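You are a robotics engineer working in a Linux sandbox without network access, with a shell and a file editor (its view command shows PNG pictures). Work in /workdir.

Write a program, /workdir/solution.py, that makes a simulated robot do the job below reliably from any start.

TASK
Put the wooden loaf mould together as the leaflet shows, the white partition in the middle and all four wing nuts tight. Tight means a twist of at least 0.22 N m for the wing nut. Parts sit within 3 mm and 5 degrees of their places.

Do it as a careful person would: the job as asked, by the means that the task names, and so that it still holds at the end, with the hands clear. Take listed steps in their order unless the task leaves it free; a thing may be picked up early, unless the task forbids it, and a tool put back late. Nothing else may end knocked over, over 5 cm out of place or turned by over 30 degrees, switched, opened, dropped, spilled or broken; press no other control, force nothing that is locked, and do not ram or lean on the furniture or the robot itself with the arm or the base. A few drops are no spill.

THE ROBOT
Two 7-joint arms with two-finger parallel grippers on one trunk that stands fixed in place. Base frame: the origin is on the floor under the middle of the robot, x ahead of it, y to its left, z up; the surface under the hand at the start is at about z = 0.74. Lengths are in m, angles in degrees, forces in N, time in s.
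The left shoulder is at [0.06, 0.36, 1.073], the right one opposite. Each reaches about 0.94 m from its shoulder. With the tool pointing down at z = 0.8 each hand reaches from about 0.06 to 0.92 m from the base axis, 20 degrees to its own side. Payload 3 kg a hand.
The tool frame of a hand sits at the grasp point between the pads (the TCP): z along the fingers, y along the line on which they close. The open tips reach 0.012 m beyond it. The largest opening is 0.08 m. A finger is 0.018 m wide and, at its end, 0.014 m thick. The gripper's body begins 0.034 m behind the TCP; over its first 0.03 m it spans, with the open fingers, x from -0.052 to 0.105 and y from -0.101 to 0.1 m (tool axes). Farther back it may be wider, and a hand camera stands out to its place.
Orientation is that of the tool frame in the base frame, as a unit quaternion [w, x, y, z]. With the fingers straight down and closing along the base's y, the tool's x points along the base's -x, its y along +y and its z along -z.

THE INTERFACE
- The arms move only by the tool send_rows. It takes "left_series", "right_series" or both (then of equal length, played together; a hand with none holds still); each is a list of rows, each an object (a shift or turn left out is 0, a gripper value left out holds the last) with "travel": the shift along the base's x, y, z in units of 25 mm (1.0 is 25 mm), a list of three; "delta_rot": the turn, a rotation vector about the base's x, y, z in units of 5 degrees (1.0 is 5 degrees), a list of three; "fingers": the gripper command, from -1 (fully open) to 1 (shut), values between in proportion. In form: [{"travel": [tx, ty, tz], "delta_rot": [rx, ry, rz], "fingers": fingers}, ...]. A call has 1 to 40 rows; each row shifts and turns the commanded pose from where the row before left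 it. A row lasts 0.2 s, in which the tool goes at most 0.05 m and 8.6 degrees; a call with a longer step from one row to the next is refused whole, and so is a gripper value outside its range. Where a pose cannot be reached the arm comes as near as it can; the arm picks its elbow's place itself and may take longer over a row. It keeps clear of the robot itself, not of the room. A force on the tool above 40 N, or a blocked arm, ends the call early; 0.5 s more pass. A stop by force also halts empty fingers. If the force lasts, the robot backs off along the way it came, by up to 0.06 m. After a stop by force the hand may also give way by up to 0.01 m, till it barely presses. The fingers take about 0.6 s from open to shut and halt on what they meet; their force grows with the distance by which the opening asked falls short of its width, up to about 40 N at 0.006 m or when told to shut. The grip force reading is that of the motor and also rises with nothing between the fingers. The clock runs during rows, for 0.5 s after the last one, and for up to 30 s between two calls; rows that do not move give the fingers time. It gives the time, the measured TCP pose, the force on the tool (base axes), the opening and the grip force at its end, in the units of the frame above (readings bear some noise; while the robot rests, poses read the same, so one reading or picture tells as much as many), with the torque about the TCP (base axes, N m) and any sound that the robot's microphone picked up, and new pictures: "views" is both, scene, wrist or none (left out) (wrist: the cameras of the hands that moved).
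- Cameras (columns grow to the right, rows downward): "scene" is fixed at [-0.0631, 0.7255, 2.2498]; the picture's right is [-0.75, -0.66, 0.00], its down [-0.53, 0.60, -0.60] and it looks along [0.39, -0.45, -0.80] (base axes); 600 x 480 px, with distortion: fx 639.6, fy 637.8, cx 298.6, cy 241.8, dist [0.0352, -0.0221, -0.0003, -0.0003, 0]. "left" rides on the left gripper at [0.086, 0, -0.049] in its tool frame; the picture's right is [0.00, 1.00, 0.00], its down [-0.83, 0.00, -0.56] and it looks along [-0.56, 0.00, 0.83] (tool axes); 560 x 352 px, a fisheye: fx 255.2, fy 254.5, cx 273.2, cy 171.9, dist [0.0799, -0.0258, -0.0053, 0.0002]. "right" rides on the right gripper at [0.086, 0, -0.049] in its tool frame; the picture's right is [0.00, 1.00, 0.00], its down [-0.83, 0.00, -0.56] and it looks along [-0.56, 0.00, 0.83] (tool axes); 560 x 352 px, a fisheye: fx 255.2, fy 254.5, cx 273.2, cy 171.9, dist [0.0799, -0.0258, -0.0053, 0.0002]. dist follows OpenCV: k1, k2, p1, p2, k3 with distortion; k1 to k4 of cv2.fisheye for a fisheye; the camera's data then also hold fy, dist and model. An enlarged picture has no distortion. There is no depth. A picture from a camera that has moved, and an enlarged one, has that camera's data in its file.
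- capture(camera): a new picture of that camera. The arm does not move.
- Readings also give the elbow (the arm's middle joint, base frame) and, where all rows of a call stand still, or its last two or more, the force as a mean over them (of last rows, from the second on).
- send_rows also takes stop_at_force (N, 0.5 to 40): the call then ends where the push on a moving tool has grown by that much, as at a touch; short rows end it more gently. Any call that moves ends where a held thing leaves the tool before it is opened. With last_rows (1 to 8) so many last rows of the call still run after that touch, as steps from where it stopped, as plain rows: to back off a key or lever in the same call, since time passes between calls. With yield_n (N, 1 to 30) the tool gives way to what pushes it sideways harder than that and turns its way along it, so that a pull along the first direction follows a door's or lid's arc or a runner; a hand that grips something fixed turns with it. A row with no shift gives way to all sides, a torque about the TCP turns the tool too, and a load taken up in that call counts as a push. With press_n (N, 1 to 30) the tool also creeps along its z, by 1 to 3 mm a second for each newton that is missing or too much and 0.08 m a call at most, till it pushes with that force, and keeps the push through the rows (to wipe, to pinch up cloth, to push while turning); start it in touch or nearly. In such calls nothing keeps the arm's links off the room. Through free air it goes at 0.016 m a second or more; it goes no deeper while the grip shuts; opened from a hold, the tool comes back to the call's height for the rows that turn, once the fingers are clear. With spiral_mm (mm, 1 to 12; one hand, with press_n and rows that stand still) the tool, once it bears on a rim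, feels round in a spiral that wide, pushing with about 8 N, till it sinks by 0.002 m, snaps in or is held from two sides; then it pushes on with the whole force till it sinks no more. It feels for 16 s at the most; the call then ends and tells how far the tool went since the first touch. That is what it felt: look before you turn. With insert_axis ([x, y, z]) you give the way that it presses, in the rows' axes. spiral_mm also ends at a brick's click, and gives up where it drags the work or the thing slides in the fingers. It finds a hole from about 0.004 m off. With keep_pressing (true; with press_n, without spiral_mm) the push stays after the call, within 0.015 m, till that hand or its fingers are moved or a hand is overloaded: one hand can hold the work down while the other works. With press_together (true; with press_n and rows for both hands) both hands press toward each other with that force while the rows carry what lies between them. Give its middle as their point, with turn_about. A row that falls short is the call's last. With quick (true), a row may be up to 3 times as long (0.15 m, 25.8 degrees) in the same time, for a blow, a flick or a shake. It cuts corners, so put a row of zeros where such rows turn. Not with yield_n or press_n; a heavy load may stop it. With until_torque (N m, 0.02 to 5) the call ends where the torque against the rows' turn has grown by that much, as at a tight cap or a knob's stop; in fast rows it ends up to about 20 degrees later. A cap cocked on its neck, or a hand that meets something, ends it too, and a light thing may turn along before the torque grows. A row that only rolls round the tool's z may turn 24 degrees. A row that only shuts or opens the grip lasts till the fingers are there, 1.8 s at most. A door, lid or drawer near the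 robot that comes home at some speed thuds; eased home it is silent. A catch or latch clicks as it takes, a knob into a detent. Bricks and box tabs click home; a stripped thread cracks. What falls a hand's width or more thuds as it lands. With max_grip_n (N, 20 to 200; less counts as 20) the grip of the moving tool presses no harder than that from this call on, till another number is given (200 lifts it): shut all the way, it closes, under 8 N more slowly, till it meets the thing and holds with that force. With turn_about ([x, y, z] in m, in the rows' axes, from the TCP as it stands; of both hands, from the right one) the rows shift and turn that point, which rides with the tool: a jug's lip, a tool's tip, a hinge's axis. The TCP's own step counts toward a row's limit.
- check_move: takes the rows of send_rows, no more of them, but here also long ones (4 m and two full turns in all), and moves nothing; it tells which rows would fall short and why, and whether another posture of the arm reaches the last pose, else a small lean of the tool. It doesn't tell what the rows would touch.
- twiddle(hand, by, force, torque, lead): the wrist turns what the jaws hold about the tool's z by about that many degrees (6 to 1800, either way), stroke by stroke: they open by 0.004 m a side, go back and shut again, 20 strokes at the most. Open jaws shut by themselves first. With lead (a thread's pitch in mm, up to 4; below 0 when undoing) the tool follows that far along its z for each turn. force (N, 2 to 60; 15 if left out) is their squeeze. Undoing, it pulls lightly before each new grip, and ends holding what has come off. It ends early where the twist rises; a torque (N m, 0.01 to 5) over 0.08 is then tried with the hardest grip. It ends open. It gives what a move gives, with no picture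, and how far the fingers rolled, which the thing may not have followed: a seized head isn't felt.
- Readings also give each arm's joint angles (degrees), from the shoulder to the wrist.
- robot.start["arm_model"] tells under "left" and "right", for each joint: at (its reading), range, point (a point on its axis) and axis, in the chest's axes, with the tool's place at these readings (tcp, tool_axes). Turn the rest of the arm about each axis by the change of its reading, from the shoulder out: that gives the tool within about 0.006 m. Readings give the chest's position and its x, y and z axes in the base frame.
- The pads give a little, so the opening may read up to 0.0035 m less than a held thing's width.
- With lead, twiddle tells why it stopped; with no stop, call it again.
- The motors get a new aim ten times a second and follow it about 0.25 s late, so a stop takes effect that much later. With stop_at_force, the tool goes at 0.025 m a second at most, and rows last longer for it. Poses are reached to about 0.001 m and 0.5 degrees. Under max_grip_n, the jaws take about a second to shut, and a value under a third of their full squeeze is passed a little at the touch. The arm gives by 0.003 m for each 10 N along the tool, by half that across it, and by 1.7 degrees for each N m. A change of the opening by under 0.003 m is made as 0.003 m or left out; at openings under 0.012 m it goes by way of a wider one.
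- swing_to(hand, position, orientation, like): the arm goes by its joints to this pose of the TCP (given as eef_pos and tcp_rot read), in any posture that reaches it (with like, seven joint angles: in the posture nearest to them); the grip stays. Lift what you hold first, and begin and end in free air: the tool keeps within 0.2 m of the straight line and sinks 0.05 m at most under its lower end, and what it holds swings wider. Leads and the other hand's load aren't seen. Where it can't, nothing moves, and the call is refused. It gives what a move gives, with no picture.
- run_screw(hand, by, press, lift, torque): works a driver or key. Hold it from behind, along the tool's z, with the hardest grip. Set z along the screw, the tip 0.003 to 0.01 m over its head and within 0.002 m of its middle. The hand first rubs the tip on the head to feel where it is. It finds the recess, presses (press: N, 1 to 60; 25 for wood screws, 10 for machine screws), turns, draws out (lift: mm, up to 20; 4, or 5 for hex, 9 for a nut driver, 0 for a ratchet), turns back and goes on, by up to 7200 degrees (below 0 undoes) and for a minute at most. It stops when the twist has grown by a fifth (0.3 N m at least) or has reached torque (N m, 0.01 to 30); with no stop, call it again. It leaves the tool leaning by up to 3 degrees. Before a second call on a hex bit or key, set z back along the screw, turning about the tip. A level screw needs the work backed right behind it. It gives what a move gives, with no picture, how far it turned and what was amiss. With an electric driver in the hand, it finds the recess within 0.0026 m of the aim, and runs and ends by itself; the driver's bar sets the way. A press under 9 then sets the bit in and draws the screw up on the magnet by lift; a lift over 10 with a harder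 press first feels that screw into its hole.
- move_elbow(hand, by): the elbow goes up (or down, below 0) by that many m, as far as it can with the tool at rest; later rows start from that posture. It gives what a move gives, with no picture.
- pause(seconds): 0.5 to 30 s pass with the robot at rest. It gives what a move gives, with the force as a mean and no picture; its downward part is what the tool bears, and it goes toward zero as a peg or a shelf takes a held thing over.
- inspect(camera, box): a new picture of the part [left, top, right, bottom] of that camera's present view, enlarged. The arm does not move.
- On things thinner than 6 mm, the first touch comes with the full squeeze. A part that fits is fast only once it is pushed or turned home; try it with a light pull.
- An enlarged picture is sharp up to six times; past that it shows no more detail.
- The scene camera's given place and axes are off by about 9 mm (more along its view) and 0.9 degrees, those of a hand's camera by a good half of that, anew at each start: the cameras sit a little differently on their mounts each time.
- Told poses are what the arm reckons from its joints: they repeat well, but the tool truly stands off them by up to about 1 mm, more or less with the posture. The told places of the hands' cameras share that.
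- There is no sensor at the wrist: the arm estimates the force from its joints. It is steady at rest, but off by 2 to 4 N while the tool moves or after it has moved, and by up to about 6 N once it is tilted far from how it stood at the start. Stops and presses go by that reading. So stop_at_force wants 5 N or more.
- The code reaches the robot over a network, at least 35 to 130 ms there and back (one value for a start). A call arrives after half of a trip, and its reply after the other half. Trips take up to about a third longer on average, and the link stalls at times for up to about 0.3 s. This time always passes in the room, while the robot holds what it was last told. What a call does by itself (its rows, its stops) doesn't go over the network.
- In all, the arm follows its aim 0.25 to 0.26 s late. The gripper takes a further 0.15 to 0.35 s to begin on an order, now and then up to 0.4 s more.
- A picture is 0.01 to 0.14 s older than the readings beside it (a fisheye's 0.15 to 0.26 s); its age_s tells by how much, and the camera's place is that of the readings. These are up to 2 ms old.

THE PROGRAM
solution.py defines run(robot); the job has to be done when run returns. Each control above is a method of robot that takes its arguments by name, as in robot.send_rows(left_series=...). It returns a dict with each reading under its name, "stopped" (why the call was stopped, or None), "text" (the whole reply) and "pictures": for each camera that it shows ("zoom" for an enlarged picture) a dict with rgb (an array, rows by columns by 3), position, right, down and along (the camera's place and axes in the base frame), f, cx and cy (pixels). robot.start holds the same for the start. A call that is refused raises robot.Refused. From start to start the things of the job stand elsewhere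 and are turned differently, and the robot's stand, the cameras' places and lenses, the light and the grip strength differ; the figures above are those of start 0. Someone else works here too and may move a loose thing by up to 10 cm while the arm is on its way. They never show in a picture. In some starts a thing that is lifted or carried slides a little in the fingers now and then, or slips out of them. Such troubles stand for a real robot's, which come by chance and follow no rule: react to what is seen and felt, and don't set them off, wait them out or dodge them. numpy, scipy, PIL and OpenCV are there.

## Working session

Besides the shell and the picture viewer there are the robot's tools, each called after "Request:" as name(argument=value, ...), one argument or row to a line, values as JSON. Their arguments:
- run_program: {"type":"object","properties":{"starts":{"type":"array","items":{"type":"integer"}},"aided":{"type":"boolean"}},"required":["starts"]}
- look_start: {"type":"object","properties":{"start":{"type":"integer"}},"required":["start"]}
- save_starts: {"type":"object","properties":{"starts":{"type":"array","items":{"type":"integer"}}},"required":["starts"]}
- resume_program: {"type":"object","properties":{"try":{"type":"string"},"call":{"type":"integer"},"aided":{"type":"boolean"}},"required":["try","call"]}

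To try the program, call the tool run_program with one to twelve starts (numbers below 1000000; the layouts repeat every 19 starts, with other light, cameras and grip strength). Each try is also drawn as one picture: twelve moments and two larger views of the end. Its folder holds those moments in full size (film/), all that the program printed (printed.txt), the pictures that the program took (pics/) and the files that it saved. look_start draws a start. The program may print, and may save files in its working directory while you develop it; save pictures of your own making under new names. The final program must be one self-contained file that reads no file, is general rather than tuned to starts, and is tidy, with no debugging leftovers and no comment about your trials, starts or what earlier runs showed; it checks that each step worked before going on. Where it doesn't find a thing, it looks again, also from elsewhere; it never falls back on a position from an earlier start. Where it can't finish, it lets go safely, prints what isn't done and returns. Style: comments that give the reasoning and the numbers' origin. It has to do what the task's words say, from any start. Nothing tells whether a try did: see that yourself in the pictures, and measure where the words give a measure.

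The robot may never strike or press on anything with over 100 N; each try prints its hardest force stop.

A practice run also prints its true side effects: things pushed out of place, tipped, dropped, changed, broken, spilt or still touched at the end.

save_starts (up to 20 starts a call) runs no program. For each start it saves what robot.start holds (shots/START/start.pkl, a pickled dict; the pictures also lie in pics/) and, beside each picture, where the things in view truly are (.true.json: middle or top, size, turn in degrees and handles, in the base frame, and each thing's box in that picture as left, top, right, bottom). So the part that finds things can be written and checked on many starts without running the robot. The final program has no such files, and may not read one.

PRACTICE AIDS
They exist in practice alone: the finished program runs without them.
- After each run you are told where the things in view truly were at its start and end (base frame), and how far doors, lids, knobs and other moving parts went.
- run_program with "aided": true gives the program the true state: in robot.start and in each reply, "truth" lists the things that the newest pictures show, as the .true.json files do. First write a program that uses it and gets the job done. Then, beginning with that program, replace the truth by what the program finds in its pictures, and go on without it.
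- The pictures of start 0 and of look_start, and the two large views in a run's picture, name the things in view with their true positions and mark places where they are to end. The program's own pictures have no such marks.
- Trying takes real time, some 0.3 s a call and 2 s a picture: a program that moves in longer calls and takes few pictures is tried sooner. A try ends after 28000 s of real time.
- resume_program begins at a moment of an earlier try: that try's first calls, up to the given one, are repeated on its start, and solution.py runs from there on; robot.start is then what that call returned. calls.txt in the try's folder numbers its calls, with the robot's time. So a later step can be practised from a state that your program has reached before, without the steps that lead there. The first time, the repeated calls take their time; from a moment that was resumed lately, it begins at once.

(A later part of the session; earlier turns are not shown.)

```bash
cd /workdir; cat src/00_head.py src/17_find.py
```

```text
from collections import Counter
from itertools import islice, permutations, product

import cv2
import numpy as np
from scipy.ndimage import maximum_filter
from scipy.optimize import least_squares
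from scipy.spatial.transform import Rotation as Rot

cv2.setNumThreads(1)
X, Y, Z = np.eye(3)
DOWN = np.diag([-1.0, 1.0, -1.0])       # fingers straight down, closing along the base's y
CAMERA = np.array([0.086, 0.0, -0.049])  # the hand camera's place in the tool frame
CAMERA_LEAN = 34.2                      # it looks this far off the tool's z, toward the fingers


class Trouble(Exception):
    """A step did not work."""


class Lost(Trouble):
    """A thing is not where it was, so the table has to be looked over again."""


def turn(axis, degrees):
    return Rot.from_rotvec(np.radians(degrees) * unit(np.asarray(axis, float))).as_matrix()


def unit(v):
    return v / (np.linalg.norm(v, axis=-1, keepdims=True) + 1e-12)


def rotvec(R):
    """A rotation as a vector in degrees."""
    return np.degrees(Rot.from_matrix(R).as_rotvec())


def angle(a, b):
    return np.degrees(np.arccos(np.clip(unit(a) @ unit(b), -1, 1)))


def heading(v):
    return np.degrees(np.arctan2(v[1], v[0]))


class Pose:
    """A frame: its origin p and its axes, the columns of R."""
    def __init__(self, p=(0, 0, 0), R=np.eye(3)):
        self.p, self.R = np.array(p, float), np.array(R, float)

    def __matmul__(self, other):
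        return Pose(self.p + self.R @ other.p, self.R @ other.R)

    def __call__(self, points):
        return np.asarray(points) @ self.R.T + self.p

    def inv(self):
        return Pose(-self.R.T @ self.p, self.R.T)

    def moved(self, shift):
        return Pose(self.p + shift, self.R)

    def back(self, way):
        """Drawn back along its own z, as a hand from its grip."""
        return self.moved(-way * self.R[:, 2])

    def turned(self, axis, degrees):
        return Pose(self.p, turn(axis, degrees) @ self.R)

    def toward(self, other, share):
        step = Rot.from_rotvec(np.radians(rotvec(other.R @ self.R.T)) * share).as_matrix()
        return Pose(self.p + share * (other.p - self.p), step @ self.R)

    def gap(self, other):
        """Distance (m) and angle (degrees) to another pose."""
        return np.linalg.norm(other.p - self.p), np.linalg.norm(rotvec(other.R @ self.R.T))


def tilt(pose):
    return angle(pose.R[:, 2], Z)


def flat(x, y, z, yaw):
    return Pose([x, y, z], turn(Z, yaw))


def facing(point, eye):
    """A frame at the point with its z toward the eye."""
    z = unit(eye - point)
    x = unit(np.cross(Y if abs(z[1]) < 0.9 else X, z))
    return Pose(point, np.array([x, np.cross(z, x), z]).T)


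def hand_axes(yaw, lean=0.0):
    """Fingers down, turned by yaw, then leaning so that the camera looks more steeply down."""
    return turn(Z, yaw) @ turn(Y, lean) @ DOWN


class EdgeMap:
    """The edges that the views agree on at one height; those of other heights smear out."""
    def __init__(self, views, height, middle, half, others=(), cell=0.003):
        n = (np.array(half) / cell).astype(int)
        self.cell, corner = cell, np.array(middle[:2]) - n * cell
        self.places = np.stack([*np.meshgrid(*(np.arange(2 * k + 1) * cell + c for k, c in zip(n, corner))),
                                np.full(2 * n[::-1] + 1, height)], -1)
        total = np.zeros((12, *self.places.shape[:2]), np.float32)
        count = np.full(self.places.shape[:2], 0.7)  # a cell that only one view sees counts for less
        for view in views:
            depth, under = view.p[2] - height, (view.p[:2] - corner) / cell
            low, high = (np.clip(under + s * 1.4 * depth / cell, 0, 2 * n).astype(int) for s in (-1, 1))
            k = (high - low) // 2
            if k.min() < 6:
                continue
            part = np.s_[low[1]:low[1] + 2 * k[1] + 1, low[0]:low[0] + 2 * k[0] + 1]
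            points = self.places[part][::3, ::3]
            steep = unit(view.p - points)[..., 2] > 0.55
            seen = in_the_open(view, points.reshape(-1, 3), others).reshape(steep.shape) & steep
            seen = cv2.resize(np.float32(seen), tuple(int(v) for v in 2 * k + 1))
            total[:, part[0], part[1]] += seen * edge_layers(view, Pose(self.places[part][k[1], k[0]]), k, cell, depth)
            count[part] += seen
        self.layers = np.float32(total / count)
        self.clear = np.clip(self.layers - 0.5 * self.layers.mean(0), 0, 1)  # clutter counts less

    def tangles(self, count):
        """Places of nut size with edges in all directions, each with its score."""
        layers = np.sort([cv2.GaussianBlur(layer, (0, 0), 0.007 / self.cell) for layer in self.layers], 0)
        score = layers[:6].mean(0)
        return [(self.places[at], score[at]) for at in peaks(score, int(0.018 / self.cell), count)]

    def rectangles(self, half, count, foot):
        """The best poses of a thing whose top has these half sizes and whose foot is at that height."""
        marks = []
        for i, along in enumerate((X, Y)):
            for t in np.linspace(-1, 1, 2 * int(half[i] / 0.012) + 5)[1:-1]:
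                marks += [(t * half[i] * along + s * half[1 - i] * (X + Y - along), along) for s in (-1, 1)]
        points, tangents = np.array(marks).transpose(1, 0, 2)
        pad, (h, w) = int(np.hypot(*half) / self.cell) + 1, self.places.shape[:2]
        layers = np.pad((255 * self.clear).astype(np.uint8), ((0, 0), (pad, pad), (pad, pad)))
        best, turned = np.zeros((h, w), np.uint16), np.zeros((h, w))
        for yaw in np.arange(0, 180, np.degrees(self.cell / half[0])):
            R, score = turn(Z, yaw), np.zeros((h, w), np.uint16)
            for (i, j, _), k in zip(np.round(points @ R.T / self.cell).astype(int) + pad, layer_of(tangents @ R.T)):
                score += layers[k, j:j + h, i:i + w]
            turned[score > best] = yaw
            best = np.maximum(best, score)
        return [flat(*self.places[at][:2], foot, turned[at]) for at in peaks(best, 5, count)]


class NewEdges:
    """The edges round a place that nothing known accounts for: they tell where a side or wall has fallen.

    Each view's edges are laid onto the table. Those that the earlier views show there, and those of the
    known parts, are taken out.
    """
    def __init__(self, views, earlier, middle, parts):
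        views = sorted(views, key=lambda view: np.linalg.norm(view.p - middle) - in_the_open(view, middle[None])[0])[:7]
        old, *maps = (EdgeMap(some, TABLE + 0.003, middle, (0.42, 0.42)) for some in [earlier] + [[v] for v in views])
        self.corner, self.cell, self.eyes = old.places[0, 0], old.cell, [view.p for view in views]
        self.edges = np.maximum(1.7 * np.array([one.clear for one in maps]) - 1.3 * maximum_filter(old.clear, (1, 3, 3)), 0)
        for edges, eye in zip(self.edges, self.eyes):
            known = np.zeros(edges.shape, bool)
            for part in parts:
                points, tangents = WHOLE.get(part.shape, part.shape).seen_from(part.pose.inv()(eye))
                sights = part.pose(points) - eye
                known[(self.layer(sights, tangents @ part.pose.R.T), *self.cells(sights, eye))] = True
            edges[maximum_filter(known, (3, 5, 5), mode='wrap')] = 0
        self.edges = np.float32(self.edges - 0.08)  # about what grain and shadows leave

    def cells(self, sights, eye):
        """The rows and columns in which lines of sight meet the table."""
        scale, under = np.float32((self.corner[2] - eye[2]) / self.cell) / sights[..., 2], (eye - self.corner) / self.cell
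        return [np.clip(sights[..., i] * scale + np.float32(under[i] + 0.5), 0, self.edges.shape[-1] - 1).astype(int)
                for i in (1, 0)]

    @staticmethod
    def layer(sights, tangents):
        return layer_of(tangents - sights * tangents[..., 2:] / sights[..., 2:])

    def scores(self, maps, outline, p, R):
        """How well a box shows at many poses, as a matched filter; it can't reach into the table."""
        points, tangents, face, other = np.float32(outline.marks).transpose(1, 0, 2)
        axes, along = np.float32(R).transpose(0, 2, 1), np.abs(tangents).argmax(1)
        points, total, count = points @ axes, 0, 0
        for edges, eye in zip(maps, self.eyes):
            sight = np.float32(p - eye)[:, None]
            local = unit(sight @ np.float32(R))[:, 0]
            weight = (np.minimum(local @ face.T, local @ other.T) < 0) * (1 - local ** 2)[:, along]
            found = edges[(self.layer(sight, axes)[:, along], *self.cells(points + sight, eye))]
            total, count = total + (weight * found).sum(1), count + weight.sum(1)
        return total / np.sqrt(count) - 200 * np.maximum(TABLE - 0.003 - p[:, 2] + np.abs(R[:, 2]) @ outline.body.half[0], 0)

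    def search(self, half, seeds):
        """The likeliest poses of the middle of a box with these half sizes.

        It is thrown at random onto all sorts of floors round the seeds, and the best throws climb on by
        random steps: first among edges that are made wider, then among the true ones.
        """
        dice, outline, n = np.random.default_rng(0), Shape(half[0] / 4, (-half, half)), 400000
        outline.box(-half, half)
        roll = np.where(dice.uniform(size=n) < 0.5, dice.choice([0, 90], n), dice.uniform(0, 180, n))
        pitch = dice.normal(size=n) * dice.choice([0.1, 1, 3], n) / half[0]
        R = Rot.from_euler('yxz', np.c_[pitch, roll, dice.uniform(0, 360, n)], degrees=True).as_matrix()
        R = np.where(dice.uniform(size=(n, 1, 1)) < 0.5, R,
                     Rot.from_euler('xyz', np.c_[roll, pitch, dice.uniform(0, 360, n)], degrees=True).as_matrix())
        p = dice.choice(seeds, n) + dice.normal(size=(n, 3)) * dice.choice([0.03, 0.08], (n, 1))
        p[:, 2] = TABLE + np.abs(R[:, 2]) @ half + dice.uniform(size=n) * dice.choice([0.007, 0.02, 0.09, 0.09], n)
        wide = maximum_filter(self.edges, (1, 1, 5, 5))
        score = np.concatenate([self.scores(wide, outline, p[i:i + 4000], R[i:i + 4000]) for i in range(0, n, 4000)])
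        for edges, count, size in ((wide, 4000, 1), (self.edges, 1500, 0.5), (self.edges, 400, 0.25)):
            p, R = (part[scattered(score, p, count)] for part in (p, R))
            score = self.scores(edges, outline, p, R)
            for _ in range(80):
                # A long box is loose along its length and about it.
                step = size * dice.normal(size=(len(p), 6)) * (dice.uniform(size=(len(p), 6)) < 0.5)
                step *= [0.2 * half[0], 0.008, 0.008, 0.25, 0.01 / half[0], 0.01 / half[0]]
                new = p + (R @ step[:, :3, None])[..., 0], R @ Rot.from_rotvec(step[:, 3:]).as_matrix()
                gain = self.scores(edges, outline, *new) - score
                p[gain > 0], R[gain > 0], score = new[0][gain > 0], new[1][gain > 0], score + np.maximum(gain, 0)
        self.dbg = score[scattered(score, p, 12)]
        return [Pose(p[i], R[i]) for i in scattered(score, p, 12)]


def scattered(scores, places, count):
    """The numbers of the best scores, with no more than one in twenty of them from the same 25 mm cube."""
    chosen, crowd = [], Counter()
    for i in np.argsort(-scores):
        cell = tuple(places[i] // 0.025)
        crowd[cell] += 1
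        if crowd[cell] <= 1 + count / 20:
            chosen.append(i)
        if len(chosen) == count:
            break
    return chosen


def peaks(image, radius, count):
    """The highest cells that top all others within the radius."""
    image = np.float32(image) + np.linspace(0, 1e-3, image.size, dtype=np.float32).reshape(image.shape)
    rows, columns = np.nonzero(image == cv2.dilate(image, np.ones((2 * radius + 1,) * 2, np.uint8)))
    order = np.argsort(-image[rows, columns])[:count]
    return list(zip(rows[order], columns[order]))
```

```bash
cd /workdir; cat src/18_things.py src/40_bench.py
```

```text
class Thing:
    """Something on the table, as last seen. Once it is part of the mould, seat is its pose on the base."""
    def __init__(self, name, shape, pose, support=1.0):
        self.name, self.shape, self.pose, self.support = name, shape, pose, support
        self.seat, self.lifts = None, 0

    @property
    def body(self):
        return self.shape.body.at(self.pose)

    @property
    def fallen(self):
        """Whether a side or wall does anything but stand on the table or a board, or lean in its cleats."""
        return tilt(self.pose) > 25 or self.pose.p[2] > BASE_TOP - 0.003

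    @property
    def outline(self):
        """The edges to look for in a side or wall."""
        return self.shape if tilt(self.pose) < 10 else WHOLE[self.shape]


def screens(things, but=None):
    return [(thing.shape, thing.pose) for thing in things if thing is not but and thing.shape is not NUT]


def both_ways(poses):
    return [pose.turned(Z, flip) for pose in poses for flip in (0, 180)]


def alike(pose, guesses):
    """A thing's last pose, and those of the guesses that it may have been moved to."""
    return [pose] + [guess for guess in guesses if guess.gap(pose)[0] < 0.15 and guess.gap(pose)[1] < 90]


def best_matches(name, shapes, guesses, views, count, others):
    """Up to count things of these shapes, fitted from the guessed poses, that keep clear of each other."""
    found = [Thing(name, shape, *fit(shape, guess, views, (0.006, 0.003, 0.0015), (0.01, 0.01, 0.004, 1, 1, 4),
                                     screens(others))[:2]) for shape in shapes for guess in guesses]
    chosen = []
    for thing in sorted(found, key=lambda t: -t.support):
        if thing.support > 0.43 and all(thing.body.gap(other.body) > -0.004 for other in chosen + others):
            chosen.append(thing)
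    return chosen[:count]


def resting(shape, R, floor):
    """The pose of a side or wall in this attitude, with its middle above the origin and its lowest edge on the floor."""
    return Pose((floor + np.abs(R[2]) @ shape.body.half[0]) * Z - R @ MIDDLE, R)


def flipped(pose, axis):
    """A side or wall turned over about one of its own axes."""
    return pose @ Pose(MIDDLE, turn(axis, 180)) @ Pose(-MIDDLE)


def best_fallen(name, shape, guesses, views, others):
    """The side or wall that fits best from these poses of its middle, however it lies; a list of one or none."""
    if shape is SIDE:  # the outline doesn't tell where the grooves are
        guesses = guesses + [guess @ Pose(R=turn(X, 180)) for guess in guesses]
    taken, centred = bulk(others) + Boxes([(0, -1, 0), (2, 1, TABLE)]), Shape(1)
    centred.add(WHOLE[shape], Pose(-MIDDLE))

    def tried(middle):
        middle, support, count = fit(centred, middle, views, (0.004, 0.003, 0.002, 0.0015),
                                     (0.01, 0.01, 0.01, 10, 10, 10), screens(others))
        log('      fallen', middle.p, middle.R[2].round(2), support, count)
        return support * (count > 60 and shape.body.at(middle @ Pose(-MIDDLE)).gap(taken) > -0.007), middle

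    fits = [tried(guess) for guess in guesses]
    # A fit may catch on some of the edges only, above all on the long ones; so the best are shaken and fitted again.
    spread = np.r_[0.05 * shape.body.half[0, 0], 0.002, 0.002, np.radians([5, 2, 2])]
    for i, shake in enumerate(np.random.default_rng(0).normal(size=(15, 6)) * spread):
        fits.sort(key=lambda f: -f[0])
        fits.append(tried(fits[i % 3][1] @ nudged(Pose(), shake)))
    support, middle = max(fits, key=lambda f: f[0])
    return [Thing(name, shape, middle @ Pose(-MIDDLE), support)] if support > 0.43 else []


def way_up(part, before, came_from):
    """A fallen part's pose, with its top where it most likely was. It hardly turns about the upright as it
    falls, and it topples the way that it was carried."""
    poses = [part.pose, flipped(part.pose, Y)]
    poses += [flipped(pose, X) for pose in poses if part.shape is WALL]
    carried = unit(part.pose(MIDDLE) - came_from)
    return max((pose for pose in poses if tilt(pose) < 115),
               key=lambda pose: np.trace(before.R.T @ pose.R) + 0.5 * pose.R[:, 2] @ carried)


def brightness(wall, views, others):
    """The median grey value of a wall's faces and top."""
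    marks = [((x, s * WALL_HALF[1], z), s * Y) for x in (-0.03, 0, 0.03) for z in (0.03, 0.05) for s in (-1, 1)]
    points, normals = np.array(marks + [((x, 0, HEIGHT), Z) for x in (-0.03, 0, 0.03)]).transpose(1, 0, 2)
    points, normals, greys = wall.pose(points), normals @ wall.pose.R.T, []
    for view in views:
        seen = in_the_open(view, points, screens(others, wall)) & ((unit(view.p - points) * normals).sum(1) > 0.3)
        greys += list(sample(view.rgb, view.project(points))[seen].mean(1))
    return np.median(greys)


def find_leaflet(points):
    """The leaflet as a slab through the points that stand higher than any part; a list of one or none."""
    high = points[(points[:, 2] > 0.77) & (np.abs(points[:, 1]) < 0.5) & (points[:, 0] < 1.15)]
    top = high[high[:, 2] > 0.85]
    if len(top) < 8:
        return []
    best = np.zeros(len(high), bool)
    for a, b, c in top[np.random.default_rng(0).integers(len(top), size=(300, 3))]:
        near = np.abs((high - a) @ unit(np.cross(b - a, c - a) + 1e-9)) < 0.004
        best = max(best, near, key=np.sum)
    sheet = high[best]
    normal = np.linalg.svd(sheet - sheet.mean(0), full_matrices=False)[2][2]
    normal *= np.sign(normal[2])
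    across = unit(np.cross(Z, normal))
    frame = Pose(sheet.mean(0), np.array([across, np.cross(normal, across), normal]).T)
    wide = np.sort(frame.inv()(sheet)[:, 0])
    low, high = (np.array([TABLE, 1.01]) - frame.p[2]) / frame.R[2, 1]
    # The sheet is 0.42 m wide, so it can't reach farther than that from either end of its print.
    left, right = min(wide[-2] - 0.42, wide[1]), max(wide[1] + 0.42, wide[-2])
    return [Thing('leaflet', Shape(1, [(left, low, -0.1), (right, high, 0.003)]), frame)]


# Camera place, yaw and lean for the left hand's survey; the right hand's is its mirror image. The views
# cover that half of the table from all round, with the hand above anything that stands there.
SURVEY = [((0.42, 0.36, 1.17), 0, 15), ((0.62, 0.36, 1.16), 0, 38), ((0.60, 0.47, 1.17), -75, 5),
          ((0.66, 0.25, 1.2), -165, 20), ((0.58, 0.2, 1.09), -100, 35), ((0.58, 0.08, 1.18), 70, 25),
          ((0.42, 0.06, 1.15), 0, 5)]
AREA = (0.58, 0.0), (0.33, 0.6)  # middle and half sizes of the part of the table that the hands can reach
WOOD = 'base', 'side', 'end wall', 'partition'


class Bench:
    """The two arms and what is known of the things before them."""
    def __init__(self, robot):
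        self.robot, self.state = robot, robot.start
        self.arms = [Arm(self, 'left'), Arm(self, 'right')]
        self.things, self.points, self.surveys, self.first_views = [], np.zeros((0, 3)), 0, None
        self.handled, self.came_from = None, None  # the side or wall that was taken last, and from where

    def named(self, *names):
        return [thing for thing in self.things if thing.name in names]

    def loose(self, *names):
        return [thing for thing in self.named(*names) if not thing.seat]

    def seated(self, *names):
        return [thing for thing in self.named(*names) if thing.seat]

    @property
    def base(self):
        return self.named('base')[0]

    def mould(self):
        """The wooden parts put together so far, as one shape in the base's frame."""
        shape = Shape(1)
        for part in self.seated(*WOOD):
            shape.add(part.shape, part.seat)
        return shape

    def place_mould(self, pose):
        for part in self.seated(*WOOD, 'nut'):
            part.pose = pose @ part.seat

    def room(self, arm, *but):
        """Everything that this arm's hand could meet."""
        bodies = [thing.body for thing in self.things if thing not in (arm.load, *but)]
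        bodies += [other.body(other.pose) for other in self.arms if other is not arm]
        return sum(bodies, Boxes([(0.2, -1, 0.6), (1.3, 1, TABLE)]))

    def over_table(self, point, margin):
        """The table's own edges aren't looked for; what lies between the things on it is table."""
        corners = [thing.pose(cube(0, np.r_[half, 0]))[:, :2] for thing, half in
                   [(self.base, BASE_HALF)] + [(board, BOARD_HALF) for board in self.named('board')]]
        table = cv2.convexHull(np.float32(np.concatenate(corners)))
        return cv2.pointPolygonTest(table, (float(point[0]), float(point[1])), True) > margin

    def free_spots(self, arm, taker, *but):
        """Places that both arms reach where a thing may be set down: on the boards or between them."""
        room = self.room(arm, *but)
        spots = [board.pose([x, y, BOARD - TABLE]) for board in self.named('board')
                 for x in np.linspace(-0.127, 0.127, 9) for y in np.linspace(-0.082, 0.082, 5)]
        spots += [np.array([x, y, TABLE]) for x in np.arange(0.33, 0.8, 0.035) for y in np.arange(-0.4, 0.4, 0.035)
                  if self.over_table((x, y), 0.03)]
        return [spot for spot in spots if all(NEAREST < one.stretch(spot) < FARTHEST - 0.02 for one in (arm, taker))
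                and Boxes([spot + [-0.02, -0.02, 0.0035], spot + [0.02, 0.02, 0.05]]).gap(room) > 0]

    def park(self, arm):
        if not arm.parked:
            arm.travel(Pose([0.33, 0.52 * arm.sign, 1.08], hand_axes(25 * arm.sign)))
            arm.parked = True

    def make_way(self, arm):
        """Only one arm is over the table at a time."""
        if arm.parked:
            for other in self.arms:
                self.park(other)
            arm.parked = False

    def look_over(self, arm):
        """Pictures of the arm's half of the table; the first ones also calibrate its camera."""
        self.make_way(arm)
        arm.fingers(0.08)
        views, aside = [], (0, 1, -1)[self.surveys % 3]  # each survey looks from somewhat other places
        on_end = self.handled and self.handled.shape is SIDE and abs(self.handled.pose.R[2, 0]) > 0.95
        for (x, y, z), yaw, lean in SURVEY:
            place = [x, (y + 0.025 * aside) * arm.sign, max(z, 1.22) if on_end else z]  # it may be 0.27 m tall now
            pose = camera_at(place, (yaw + 10 * aside) * arm.sign, lean)
            arm.swing(pose, arm.chain.postures(pose)[0])
            arm.rest()
            views.append(arm.look())
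        if not arm.fix.any():
            pads = [arm.zoom(arm.pose(cube(np.array([0, side * 0.046, 0.001]), np.array([0.014, 0.014, 0.017]))))
                    for side in (-1, 1)]
            arm.fix, points = calibrate(views, pads)
            log('fix', arm.name, arm.fix, len(points))
            self.points = np.r_[self.points, points]
        return views

    def survey(self):
        """Look over the whole table."""
        try:
            for arm in self.arms:
                self.park(arm)
            views = [view for arm in self.arms for view in self.look_over(arm)]
        finally:
            self.surveys += 1
        dump('survey%d' % self.surveys, [(pk(v), self.arms[i // 7].fix) for i, v in enumerate(views)])
        self.find_parts(views)

    def find_parts(self, views):
        """Find the mould as far as it is built, the loose wooden parts, the boards and the leaflet."""
        tops, lows = (EdgeMap(views, height, *AREA) for height in (0.81, 0.75))
        guesses = lows.rectangles(BASE_HALF, 4, TABLE)
        if self.things:
            guesses = alike(self.base.pose, both_ways(guesses))
        found = best_matches('base', [self.mould() if self.things else BASE], guesses, views, 1, [])
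        if not found:
            raise Lost('the base was not found')
        if not self.things:
            self.things, self.first_views = found, views
            self.base.seat = Pose()
        self.place_mould(found[0].pose)
        log('mould', found[0].pose.p, found[0].support)
        boards, before = self.named('board'), self.loose(*WOOD)
        things = self.things = [part for part in self.seated(*WOOD, 'nut') if self.in_place(part, views)]
        things += find_leaflet(self.points)
        for name, shape, half in (('side', SIDE, SIDE_HALF), ('end wall', WALL, WALL_HALF)):
            if self.lacking(shape):
                guesses = tops.rectangles(half, 10, 0.745)
                if shape is SIDE:
                    guesses = both_ways(guesses)
                elif self.handled:  # after a knock, a wall leans by 9 degrees in its cleats
                    guesses = [guess @ Pose(HEIGHT * Z, turn(X, lean)) @ Pose(-HEIGHT * Z)
                               for guess in guesses for lean in (0, -9, 9)]
                things += best_matches(name, [shape], guesses, views, self.lacking(shape), things)
        # A board's edges are faint, so each wall, if it stands in its cleats, also tells where one might lie.
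        guesses = both_ways(lows.rectangles(BOARD_HALF, 5, TABLE) + [
            flat(*wall.pose([s * 0.04, s * y, 0])[:2], TABLE, heading(wall.pose.R[:, 0]))
            for wall in self.loose('end wall') for y in (0.03, -0.005) for s in (-1, 1)])
        for board in boards:
            things += best_matches('board', [board.shape], alike(board.pose, guesses), views, 1, things) or [board]
        things += best_matches('board', BOARDS, guesses, views, 2 - len(boards), things) if len(boards) < 2 else []
        for board in self.named('board'):
            board.pose = flat(*board.pose.p[:2], TABLE, heading(board.pose.R[:, 0]))
        if len(self.named(*WOOD)) < 6 and self.handled:
            self.find_fallen(views, before)
        for thing in things:
            log('found', thing.name, thing.pose.p, heading(thing.pose.R[:, 0]), thing.support)
        if len(self.named(*WOOD)) < 6:
            if not any(part.fallen for part in self.loose(*WOOD)):
                raise Lost('not all the wooden parts were found')
            # What has fallen may hide the rest, so their places are kept clear till it has been taken away.
            things += [Thing('unseen', part.shape, part.pose) for part in before
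                       if part.body.gap(bulk(self.named(*WOOD))) > -0.004]
        elif not self.named('partition'):
            max(self.loose('end wall'), key=lambda wall: brightness(wall, views, things)).name = 'partition'

    def lacking(self, shape):
        return (2 if shape is SIDE else 3) - sum(thing.shape is shape for thing in self.things)

    def find_fallen(self, views, before):
        """Find the sides and walls that don't stand any more: round the one that was held last, or where they stood."""
        last = self.handled.pose
        for name, shape in (('side', SIDE), ('end wall', WALL)):
            for _ in range(self.lacking(shape)):
                taken = bulk(self.named(*WOOD))
                seeds = [part.pose @ Pose(MIDDLE) for part in [self.handled, *before]
                         if part.shape is shape and (part is self.handled or part.body.gap(taken) > -0.004)]
                stack = NewEdges(views, self.first_views, last(MIDDLE), self.named(*WOOD))
                guesses = stack.search(shape.body.half[0], [last(MIDDLE)] + [seed.p for seed in seeds])
                log('   stack', stack.dbg.round(1))
                for part in best_fallen(name, shape, guesses + seeds, views, self.named(*WOOD, 'board')):
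                    part.pose = way_up(part, last, self.came_from)
                    log('FALLEN', name, part.pose(MIDDLE), part.pose.R[2].round(2), part.support)
                    self.things.append(part)

    def in_place(self, part, views):
        """Whether the pictures show a side or wall where it was put."""
        if part.name in ('base', 'nut'):
            return True
        pose, support, _ = fit(part.shape, part.pose, views, (0.003, 0.0015), (0.003, 0.003, 0.003, 1, 1, 2),
                               screens(self.seated(*WOOD), part))
        log('   in place', part.name, (part.pose.inv() @ pose).p * 1000, support)
        return support > 0.3

    def refit(self, shape, pose, views, others=(), reaches=(0.004, 0.002, 0.001, 0.0007), least=0.4):
        """The pose of a standing thing, fitted anew; None if it is not there any more."""
        new, support, count = fit(shape, pose, views, reaches, (0.005, 0.005, 0.0007, 0.1, 0.1, 2), others)
        log('   refit', (new.p - pose.p) * 1000, rotvec(new.R @ pose.R.T).round(2), support, count)
        keep('refit', views[0], shape, new)
        return new if support > least and count > 20 else None

    def refit_mould(self, views, arm):
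        others = [thing for thing in self.things if thing not in self.seated(*WOOD)]
        if arm.load:
            arm.load.pose = arm.pose @ arm.hold
        pose = self.refit(self.mould(), self.base.pose, views, screens(others), (0.006, 0.003, 0.0015, 0.001), 0.3)
        if not pose:
            raise Lost('the mould has been moved')
        self.place_mould(pose)
```

```bash
cd /workdir; cat src/50_wood.py src/55_right.py
```

```text
GRIP_DEPTH = 0.013  # the TCP below a part's top: the pads bear fully, and the camera still sees the top
ALONG = {SIDE: (0, 0.02, -0.02, 0.04, -0.04, 0.06, -0.06),  # farther off its middle, a side swivels in a weak grip
         WALL: (0, 0.015, -0.015, 0.03, -0.03)}
SEATS = {'side': [flat(0, s * STUD_Y, BASE_TOP - TABLE, 90 + 90 * s) for s in (-1, 1)],  # the grooves face inward
         'end wall': [flat(s * GROOVE_X, 0, BASE_TOP - TABLE, 90) for s in (-1, 1)],
         'partition': [flat(0, 0, BASE_TOP - TABLE, 90)],
         'nut': [Pose([x, y, SIDE_TOP - TABLE]) for x, y, _ in STUDS]}


def width(part, hold):
    """What lies between the fingers of a part held so."""
    return 2 * np.abs(hold.R[1]) @ part.shape.body.half[0]


def grip_on(part, hold, askew):
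    """The hand's pose for a hold, turned by so many degrees about the part's length."""
    return (part.pose @ hold.inv()).turned(part.pose.R[:, 0], askew)


class Woodwork(Bench):
    """Putting the sides and the walls in."""
    drawn = np.zeros(3)  # how far the mould has been slid

    def free_seats(self, name):
        return [seat for seat in SEATS[name] if not any(part.seat is seat for part in self.things)]

    def grips(self, arm, part):
        """Ways to take a standing part from above: (cost, the part's pose in the tool frame, opening)."""
        room, found = self.room(arm, part), []
        for along in ALONG[part.shape]:
            for yaw in (0, 180):
                hold = Pose([along, 0, HEIGHT - GRIP_DEPTH], hand_axes(yaw)).inv()
                grip = part.pose @ hold.inv()
                for spare in (0.008, 0.005, 0.003, 0.002):
                    opening = width(part, hold) + 2 * spare
                    hand = HAND + Boxes(*finger_corners(opening))
                    if min(hand.at(grip.back(way)).gap(room) for way in (0, 0.02, 0.05)) > 0.002:
                        found.append((30 * abs(along) + 50 * (0.008 - spare), hold, opening))
                        break
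        return found

    def best_way(self, part, place):
        """The easiest way to bring a part to a place: (cost, arm, hold, opening, place); the arm is None for none."""
        found = [(99, None, None, None, place)]
        for arm in self.arms:
            for cost, hold, opening in self.grips(arm, part):
                for end in both_ways([place]) if part.shape is WALL else [place]:
                    hands = [(pose @ hold.inv()).moved(0.1 * Z) for pose in (part.pose, end)]
                    if max(arm.stretch(hand.p) for hand in hands) < FARTHEST + 0.01:
                        strains = [min(map(arm.chain.strain, arm.chain.postures(hand)), default=10) for hand in hands]
                        found.append((cost + sum(s * s for s in strains), arm, hold, opening, end))
        return min(found, key=lambda way: way[0])

    def put_next(self, name):
        """Pair the loose parts of a kind with the free seats, and put in the easiest of them."""
        parts, seats = self.loose(name), self.free_seats(name)
        ways = {(part, seat): self.best_way(part, self.base.pose @ seat) for part in parts for seat in seats}
        order = min(permutations(seats), key=lambda order: sum(ways[pair][0] for pair in zip(parts, order)))
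        part, seat = min(zip(parts, order), key=lambda pair: ways[pair][0])
        cost, arm, hold, opening, place = ways[part, seat]
        log(name, arm and arm.name, hold and hold.p, opening, cost)
        if arm:
            self.take(arm, part, hold, opening)
            self.put_side(arm, seat) if name == 'side' else self.put_wall(arm, seat, place)
            self.place_mould(self.base.pose)
            return
        # No arm reaches both the part and its seat, so one hands it to the other by way of the table.
        _, arm, hold, opening, _ = self.best_way(part, part.pose)
        if not arm:
            return self.stand_up(part)
        self.take(arm, part, hold, opening)
        self.put_aside(arm, min(self.arms, key=lambda one: one.stretch(place.p)))

    def check_hold(self, arm, view):
        """Measure how the part sits in the fingers; they leave it free only in the plane of their pads."""
        part, fits = arm.load, []
        part.pose = arm.pose @ arm.hold
        for slid in [0 * X] + [turn(Y, a) @ X * far for far in (0.005, 0.011) for a in range(0, 360, 60)]:
            fits.append(fit(part.outline, arm.pose @ arm.hold.moved(slid), [view], (0.004, 0.002, 0.001, 0.0005),
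                            (0.003, 0.0003, 0.003, 0.4, 3, 0.4), axes=arm.pose.R))
            if fits[0][1] > 0.6:
                break
        pose, support, count = max(fits, key=lambda f: f[1])
        hold = arm.pose.inv() @ pose
        grip = arm.hold.inv().p
        log('   hold', (hold(grip) - arm.hold(grip)) * 1000, rotvec(hold.R @ arm.hold.R.T).round(2), support, count, 'op', arm.opening, len(fits))
        keep('hold', view, part.outline, pose)
        way, swing = hold.gap(arm.hold)
        if support > 0.4:
            arm.hold = hold if way > 0.002 or swing > 1.5 else arm.hold.toward(hold, 0.5)
        part.pose = arm.pose @ arm.hold

    def grasp(self, arm, part, hold, opening, q=None, askew=0):
        """Look at a part once more, and shut the fingers on it; if they come askew, they turn it to fit."""
        arm.travel(grip_on(part, hold, askew).back(0.09), q)
        arm.fingers(0.08)
        pose = self.refit(part.outline, part.pose, [arm.look()], screens(self.things, part))
        if not pose:
            raise Lost(f'the {part.name} has been moved')
        part.pose = pose
        grip = grip_on(part, hold, askew)
        arm.fingers(opening)
        arm.line(grip.back(GRIP_DEPTH + 0.018), step=0.02, still=0)
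        if arm.line(grip, step=0.005, stop_at_force=10) and arm.pose.gap(grip)[0] > 0.003:
            raise Lost(f'the fingers met something on the way to the {part.name}')
        arm.fingers(0, max_grip_n=200)
        st(arm, 'shut')
        if not -0.004 < arm.opening - width(part, hold) < 0.004 + 0.0004 * abs(askew):
            raise Lost(f'the {part.name} was missed')

    def take(self, arm, part, hold, *how):
        """Lift a part clear of the cleats."""
        part.lifts += 1
        if part.lifts > 5:  # standing it up takes two, handing it over one more
            raise Trouble(f'the {part.name} gets no nearer to its place')
        self.handled, self.came_from = part, part.pose(MIDDLE)
        self.grasp(arm, part, hold, *how)
        arm.load, arm.hold = part, hold
        arm.shift(0.035 * Z, step=0.01)
        self.check_hold(arm, arm.look())

    def let_go(self, arm, opening=None, away=0.06 * Z):
        arm.load = None
        arm.fingers(opening or arm.opening + 0.012)
        arm.shift(away, step=0.015)

    def push_home(self, arm, goal, forces, jammed):
        """Push the held part down to the hand's goal; True once it is there. Above jammed, force is no use."""
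        for force in forces:
            stopped = arm.line(goal.moved(-0.006 * Z), step=0.005, stop_at_force=force, still=0)
            short = arm.pose.p[2] - goal.p[2]
            st(arm, 'push %.1f' % (short * 1000), stopped and stopped[:20])
            if not 0.004 < short < jammed:
                break
        return short < 0.004

    def put_side(self, arm, seat):
        """Lower the held side over its two studs."""
        above = STUD_TOP - BASE_TOP + 0.006
        outward = self.base.pose.R @ unit(seat.p * Y)
        for _ in range(3):
            # The held side hides what is under it, so the base is looked at from beside it.
            over, room = (self.base.pose @ seat @ arm.hold.inv()).moved((above + 0.015) * Z), self.room(arm)
            stands = [over.moved(out * outward + back * over.R[:, 0]) for out in (0.075, -0.15) for back in (0.05, 0)]
            arm.travel(next((pose for pose in stands if arm.stretch(pose.p) < FARTHEST and arm.chain.postures(pose)
                             and arm.body(pose).gap(room) > 0.015), over))
            view = arm.look()
            self.check_hold(arm, view)
            self.refit_mould([view], arm)
            goal = self.base.pose @ seat @ arm.hold.inv()
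            arm.line(goal.moved((above + 0.01) * Z), goal.moved(above * Z))
            arm.load.seat = seat  # should it slip now, its seat is the first place to look for it
            if self.push_home(arm, goal, (8, 18), above - 0.012):
                # Out against its studs, the side leaves the walls the most room; the base gives a little.
                arm.shift(0.002 * outward, step=0.001)
                self.base.pose = self.base.pose.moved(0.001 * outward)
                return self.let_go(arm)
            arm.line(goal.moved((above + 0.015) * Z), step=0.01)
            arm.load.seat = None
        raise Trouble('a side does not go onto its studs')

    def put_wall(self, arm, seat, place):
        """Slide the held wall down its grooves."""
        for _ in range(3):
            # From beside its place, the held wall leaves both grooves' mouths in view.
            aside = self.base.pose.R[:, 0] * (-0.026 if seat.p[0] > 0 else 0.026)
            arm.travel((place @ arm.hold.inv()).moved((HEIGHT + 0.024) * Z + aside))
            view = arm.look()
            self.check_hold(arm, view)
            self.refit_mould([view], arm)
            ends = []
            for side in self.named('side'):
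                mouth, others = np.array([side.seat.inv()(seat.p)[0], 0.009, HEIGHT]), screens(self.things, side)
                pose = self.refit(SIDE, side.pose, [view], others) or side.pose
                close = arm.zoom(cube(pose(mouth), 0.022))
                pose, support, count = fit(SIDE, pose, [close], (0.001, 0.0005, 0.0003), (0.002, 0.002, 0.0002, 0.05, 0.05, 0.3), others)
                log('   groove', support, count)
                keep('groove', close, SIDE, pose)
                ends.append(pose(mouth))
            along = (ends[1] - ends[0]) * np.sign((ends[1] - ends[0]) @ place.R[:, 0])
            place = flat(*np.mean(ends, 0) - HEIGHT * Z, heading(along))
            arm.load.seat = seat
            if self.slot_in(arm, place):
                return self.let_go(arm)
            arm.shift((place.p[2] + HEIGHT + 0.02 - (arm.pose @ arm.hold).p[2]) * Z, step=0.01)
            arm.load.seat = None
        raise Trouble('a wall does not go into its grooves')

    def slot_in(self, arm, place):
        """Bring a wall into its grooves; True once it is down.

        A groove is only 1 mm wider than the wall. So the wall goes in leaning, with one lower edge first,
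        and that edge is pushed against the grooves' flanks: the loose mould gives way and lines up with it.
        """
        side = -np.sign(place.R[:, 1] @ arm.outward(place.p))  # it leans toward the shoulder

        def hand(out, up, lean):
            """With the lower edge so far beyond the flank and above the grooves' mouths (mm)."""
            heel = Pose([0, side * (5.5 + out) / 1000, HEIGHT + up / 1000], turn(X, -side * lean))
            return place @ heel @ Pose([0, -side * WALL_HALF[1], 0]) @ arm.hold.inv()

        arm.line(hand(-3, 14, 15), hand(-3, 5, 15))
        for step in ((-3, -1.8, 15), (1.5, -3, 15), (2.5, -5, 7), (3, -9, 0)):
            if arm.line(hand(*step), step=0.0015, spin=2.5, still=0, stop_at_force=16):
                st(arm, 'slot %s stopped' % (step,))
                return False
        self.place_mould(self.base.pose.moved(side * 0.002 * place.R[:, 1]))
        return self.push_home(arm, hand(2, -1000 * HEIGHT, 0), (10, 20), HEIGHT)

    def best_shift(self):
        """The shift of the mould after which the hands can work best at all four studs; None if they can now."""
        mould = self.mould().body.at(self.base.pose)
        others, leaflet = bulk(thing for thing in self.things if not thing.seat), bulk(self.named('leaflet'))

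        def want(shift):
            """How much reach is missing, or room for the hand, which sweeps 0.125 m round a stud."""
            return max(max(min(arm.stretch(top) for arm in self.arms) - FARTHEST + 0.012,
                           0.14 - rod(top + 0.04 * Z, top + 0.15 * Z, 0.001).gap(leaflet, 0.14))
                       for top in self.base.pose(STUDS) + shift)

        need = min(mould.gap(others) - 0.001, 0.008)
        shifts = [far * turn(Z, a) @ X for far in (0.015, 0.03, 0.043) for a in range(0, 360, 10)]
        shifts = [shift for shift in shifts if np.linalg.norm(self.drawn + shift) < 0.044  # no thing is to go 5 cm
                  and all(mould.at(Pose(t * shift)).gap(others) > need for t in (0.5, 1))]
        best = min(shifts + [0 * X], key=lambda shift: want(shift) + 0.1 * np.linalg.norm(shift))
        log('want', want(0 * X), want(best), best)
        return best if want(0 * X) - want(best) > 0.004 else None

    def draw_near(self):
        """Slide the mould by one of its sides to where the hands can work at all four studs."""
        shift = self.best_shift()
        if shift is None:
            return
        ways = [(self.best_way(side, side.pose), side) for side in self.seated('side')]
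        (_, arm, hold, opening, _), side = min(ways, key=lambda way: way[0][0])
        if arm:
            self.grasp(arm, side, hold, opening)
            start = arm.pose.p
            arm.shift(shift, step=0.004, stop_at_force=20)
            self.drawn = self.drawn + arm.pose.p - start
            self.place_mould(self.base.pose.moved((arm.pose.p - start) * [1, 1, 0]))
            self.let_go(arm)
            self.refit_mould([arm.look()], arm)


def holds(part):
    """Ways to take a fallen part, the best first: by its faces at its top or, if it lies flat, across its height.

    Each is the part's pose in the tool frame, and how far askew the fingers come.
    """
    half, found = part.shape.body.half[0], []
    for face in (0, np.sign(part.pose.R[2, 1])):
        frame, top = Pose(MIDDLE, turn(X, -90 * face)), half[1 if face else 2]
        for yaw, lean, along, short in product((0, 180), range(-48, 49, 12), ALONG[part.shape], (0, 3, 9)):
            # The pads' lowest corner goes 25 mm deep, or nearly through the part, or so many mm less.
            depth = min(0.025, 2 * top - 0.0007) - short / 1000
            corner = np.abs(hand_axes(0, lean)[2]) @ [0.009, 0, 0.0124]
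            hold = (frame @ Pose([along, 0, top - depth + corner], hand_axes(yaw, lean))).inv()
            if depth > 0.006 and HAND.gap(part.shape.body.at(hold)) > 0.004:
                for askew in [0] if face or abs(part.pose.R[2, 0]) > 0.5 else (0, 11, -11, 22, -22):
                    leans = [angle(R[:, 2], -Z) for R in (grip_on(part, hold, askew).R, stance(part, hold).R @ hold.R.T)]
                    if max(leans) < 85:
                        cost = 4 * abs(face) + 0.1 * short + 150 * abs(along) * half[0] + 0.1 * abs(askew)
                        found.append((cost + sum((a / 45) ** 2 for a in leans), hold, askew))
    return [way for _, *way in sorted(found, key=lambda f: f[0])]


def stance(part, hold):
    """How a part held so is set down at the origin: upright or, if a finger lies under its foot, on its end."""
    ways = [turn(Y, 90), turn(Y, -90)] if abs(hold.R[1, 2]) > 0.7 else [np.eye(3)]
    return resting(part.shape, min(ways, key=lambda R: (R @ hold.R.T)[2, 2]), 0)


def reaches(arm, pose, opening, room, start):
    """An easy posture in which the hand gets from the start to this pose and back along its fingers; or None."""
    fingers = Boxes(*finger_corners(opening))
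    if (fingers.at(pose).gap(room) > -0.0002 and HAND.at(pose).gap(room) > 0.004
            and all((HAND + fingers).at(pose.back(way)).gap(room) > 0.001 for way in (0.006, 0.03, 0.06, 0.09))):
        q = arm.posture(pose, room, start)
        if q is not None and arm.chain.strain(q) < 2.8:
            return q
    return None


class Righting(Woodwork):
    """Standing a fallen side or wall up again.

    The jaws span its height but not its length. So one that lies flat is taken across its height and stood on
    its end; from there it is taken by its faces and stood on its foot.
    """
    def picks(self, arm, part, margin=0.0015):
        """The ways in which an arm can take a fallen part, the best first: (hold, opening, posture, askew)."""
        room, floor = self.room(arm, part).widened(margin), Boxes([(-1, -1, -1), (1, 1, 0)])
        for hold, askew in holds(part):
            grip = grip_on(part, hold, askew)
            if HAND.at(stance(part, hold) @ hold.inv()).gap(floor) > 0.015:
                for spare in (0.014, 0.007):
                    opening = width(part, hold) + spare + 0.0005 * abs(askew)
                    q = reaches(arm, grip, opening, room, grip.back(0.09))
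                    if q is not None:
                        yield hold, opening, q, askew
                        break

    def standing_place(self, arm, part, hold, taker):
        """A pose and posture to set a part down in the open, where the taker can take it; or None."""
        room, pose = self.room(arm, part), stance(part, hold)
        tall = bulk(thing for thing in self.things if thing is not part and thing.name != 'board')
        spots = sorted(self.free_spots(arm, taker, part), key=lambda spot: np.linalg.norm(spot - part.pose.p)
                       - 3 * rod(spot, spot + 0.1 * Z, 0.001).gap(tall, 0.12))
        for spot in spots[:40]:
            found = []
            for yaw in range(0, 360, 30):
                there = Thing(part.name, part.shape, flat(*spot, yaw) @ pose)
                hand = there.pose @ hold.inv()
                if there.body.at(Pose(0.001 * Z)).gap(room.widened(0.01)) > 0:
                    q = reaches(arm, hand, width(part, hold) + 0.012, room.widened(0.005), hand.moved(0.05 * Z))
                    if q is not None:
                        found.append((arm.chain.strain(q) + 0.1 * abs(q[6] - arm.q[6]), there, q))
            for _, there, q in sorted(found, key=lambda f: f[0]):
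                was, part.pose = part.pose, there.pose
                follows = self.grips(taker, part) if tilt(part.pose) < 10 else next(self.picks(taker, part), None)
                part.pose = was
                if follows:
                    return there.pose, q
        return None

    def put_aside(self, arm, taker):
        """Stand the held part on a free spot."""
        part = arm.load
        found = self.standing_place(arm, part, arm.hold, taker)
        if not found:
            raise Trouble(f'there is no place to put the {part.name} down')
        place, q = found
        log('   aside', place(MIDDLE), 'lean %.0f' % angle((place @ arm.hold.inv()).R[:, 2], -Z), np.degrees(q).round())
        arm.travel((place @ arm.hold.inv()).moved(0.05 * Z), q)
        self.check_hold(arm, arm.look())
        hand = place @ arm.hold.inv()
        arm.line(hand.moved(0.015 * Z), step=0.012)
        arm.line(hand.moved(-0.006 * Z), step=0.003, stop_at_force=7)
        st(arm, 'stood %.1f' % ((arm.pose.p - hand.p)[2] * 1000))
        part.pose = place
        self.let_go(arm, away=-0.07 * arm.aim.R[:, 2])

    def slides(self, arm, part):
        """Level ways, as lists of shifts, that bring a fallen part to where it can be taken; the shortest first."""
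        middle, lying = part.pose(MIDDLE), turn(Z, heading(part.pose.R[:, 0])) @ turn(X, 90)
        # It slides over what it lies on, and pushes nuts aside; anything else is in its way.
        sunk, raised = (part.body.at(Pose(by * Z)) for by in (-0.012, 0.003))
        room = sum((box for box in self.room(arm, part, *self.loose('nut'))
                    if box.gap(sunk) > min(box.gap(part.body), 0) - 0.003), Boxes())
        need, spots = min(raised.gap(room), 0.001) - 0.001, np.reshape(self.free_spots(arm, arm, part), (-1, 3))
        ways, seen = [[(0, 0)]], {(0, 0)}
        for way in ways:  # it grows as a front, in steps of 12 mm
            shifts = 0.012 * np.c_[way, np.zeros(len(way))]
            for spot in spots[np.abs(middle + shifts[-1] - spots)[:, :2].max(1) < 0.0061]:
                if len(way) > 2:
                    was, part.pose = part.pose, resting(part.shape, lying, 0).moved(spot)
                    taken = any(next(self.picks(one, part, 0.006), None) for one in self.arms)
                    part.pose = was
                    if taken:
                        yield shifts
            for step in ((1, 0), (0, 1), (-1, 0), (0, -1), (1, 1), (1, -1), (-1, 1), (-1, -1)):
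                cell = way[-1][0] + step[0], way[-1][1] + step[1]
                if cell not in seen and len(way) < 24:
                    seen.add(cell)
                    shift = 0.012 * np.r_[cell, 0]
                    if self.over_table(middle + shift, 0) and raised.at(Pose(shift)).gap(room) > need:
                        ways.append(way + [cell])

    def press_on(self, arm, part, shifts):
        """A hand pose and posture with the shut fingertips on a part's upper face, clear all the way; or None."""
        room, hand = self.room(arm, part), HAND + Boxes(*finger_corners(0))
        face = part.pose(MIDDLE + np.sign(part.pose.R[2, 1]) * part.shape.body.half[0, 1] * Y)
        path = [0.05 * Z, *shifts[::2], shifts[-1], shifts[-1] + 0.05 * Z]
        for lean in (0, 15, -15, 30, -30, 45, -45):
            found = []
            for yaw in range(0, 360, 30):
                pose = Pose(face, hand_axes(yaw, lean)) @ Pose([0.009 * np.sign(lean), 0, -0.0124])
                if HAND.at(pose).gap(part.body) > 0.003 and all(hand.at(pose.moved(by)).gap(room) > 0.002 for by in path):
                    q = arm.posture(pose, room)
                    end = None if q is None else arm.chain.ik(q, pose.moved(shifts[-1]))
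                    if end is not None:
                        found.append((max(arm.chain.strain(q), arm.chain.strain(end)), pose, q))
            if found and min(f[0] for f in found) < 2.8:
                return min(found, key=lambda f: f[0])[1:]
        return None

    def slide_out(self, part, arms):
        """Press the fingertips onto a part that no hand can take where it lies, and slide it into the open.

        Rubber holds on wood three times as well as wood on the table, so a light push is enough.
        """
        for arm in arms:
            for shifts in islice(self.slides(arm, part), 8):
                found = self.press_on(arm, part, shifts)
                if found:
                    pose, q = found
                    log('SLIDE', part.name, arm.name, shifts[-1], len(shifts), 'lean %.0f' % angle(pose.R[:, 2], -Z), np.degrees(q).round())
                    arm.travel(pose.moved(0.07 * Z), q)
                    arm.fingers(0)
                    arm.line(pose.moved(0.02 * Z), step=0.02, still=0)
                    arm.line(pose.moved(-0.012 * Z), step=0.003, stop_at_force=7)
                    st(arm, 'on it %.1f' % ((arm.pose.p - pose.p)[2] * 1000))
                    arm.line(*map(arm.aim.moved, shifts), step=0.017, still=0, press_n=8, insert_axis=[0, 0, -1])
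                    st(arm, 'slid', self.state['stopped'])
                    arm.shift((pose.p[2] + 0.06 - arm.aim.p[2]) * Z, step=0.02)
                    part.pose = part.pose.moved(shifts[-1])
                    raise Lost(f'the {part.name} has been slid into the open')
        raise Trouble(f'no hand can take the {part.name}')

    def stand_up(self, part):
        """Take a part in whatever way it can be taken, and stand it in the open: on its foot, or first on its end."""
        arms = sorted(self.arms, key=lambda arm: abs(arm.stretch(part.pose(MIDDLE)) - 0.55))
        ways = ((arm, *way) for arm in arms for way in islice(self.picks(arm, part), 6)
                if self.standing_place(arm, part, way[0], arm))
        arm, *way = next(ways, [None])
        if not arm:
            self.slide_out(part, arms)
        log('STAND', part.name, arm.name, 'lean %.0f' % angle((part.pose @ way[0].inv()).R[:, 2], -Z), way[0].inv().p, way[1], np.degrees(way[2]).round(), way[3])
        self.take(arm, part, *way)
        self.put_aside(arm, arm)
```

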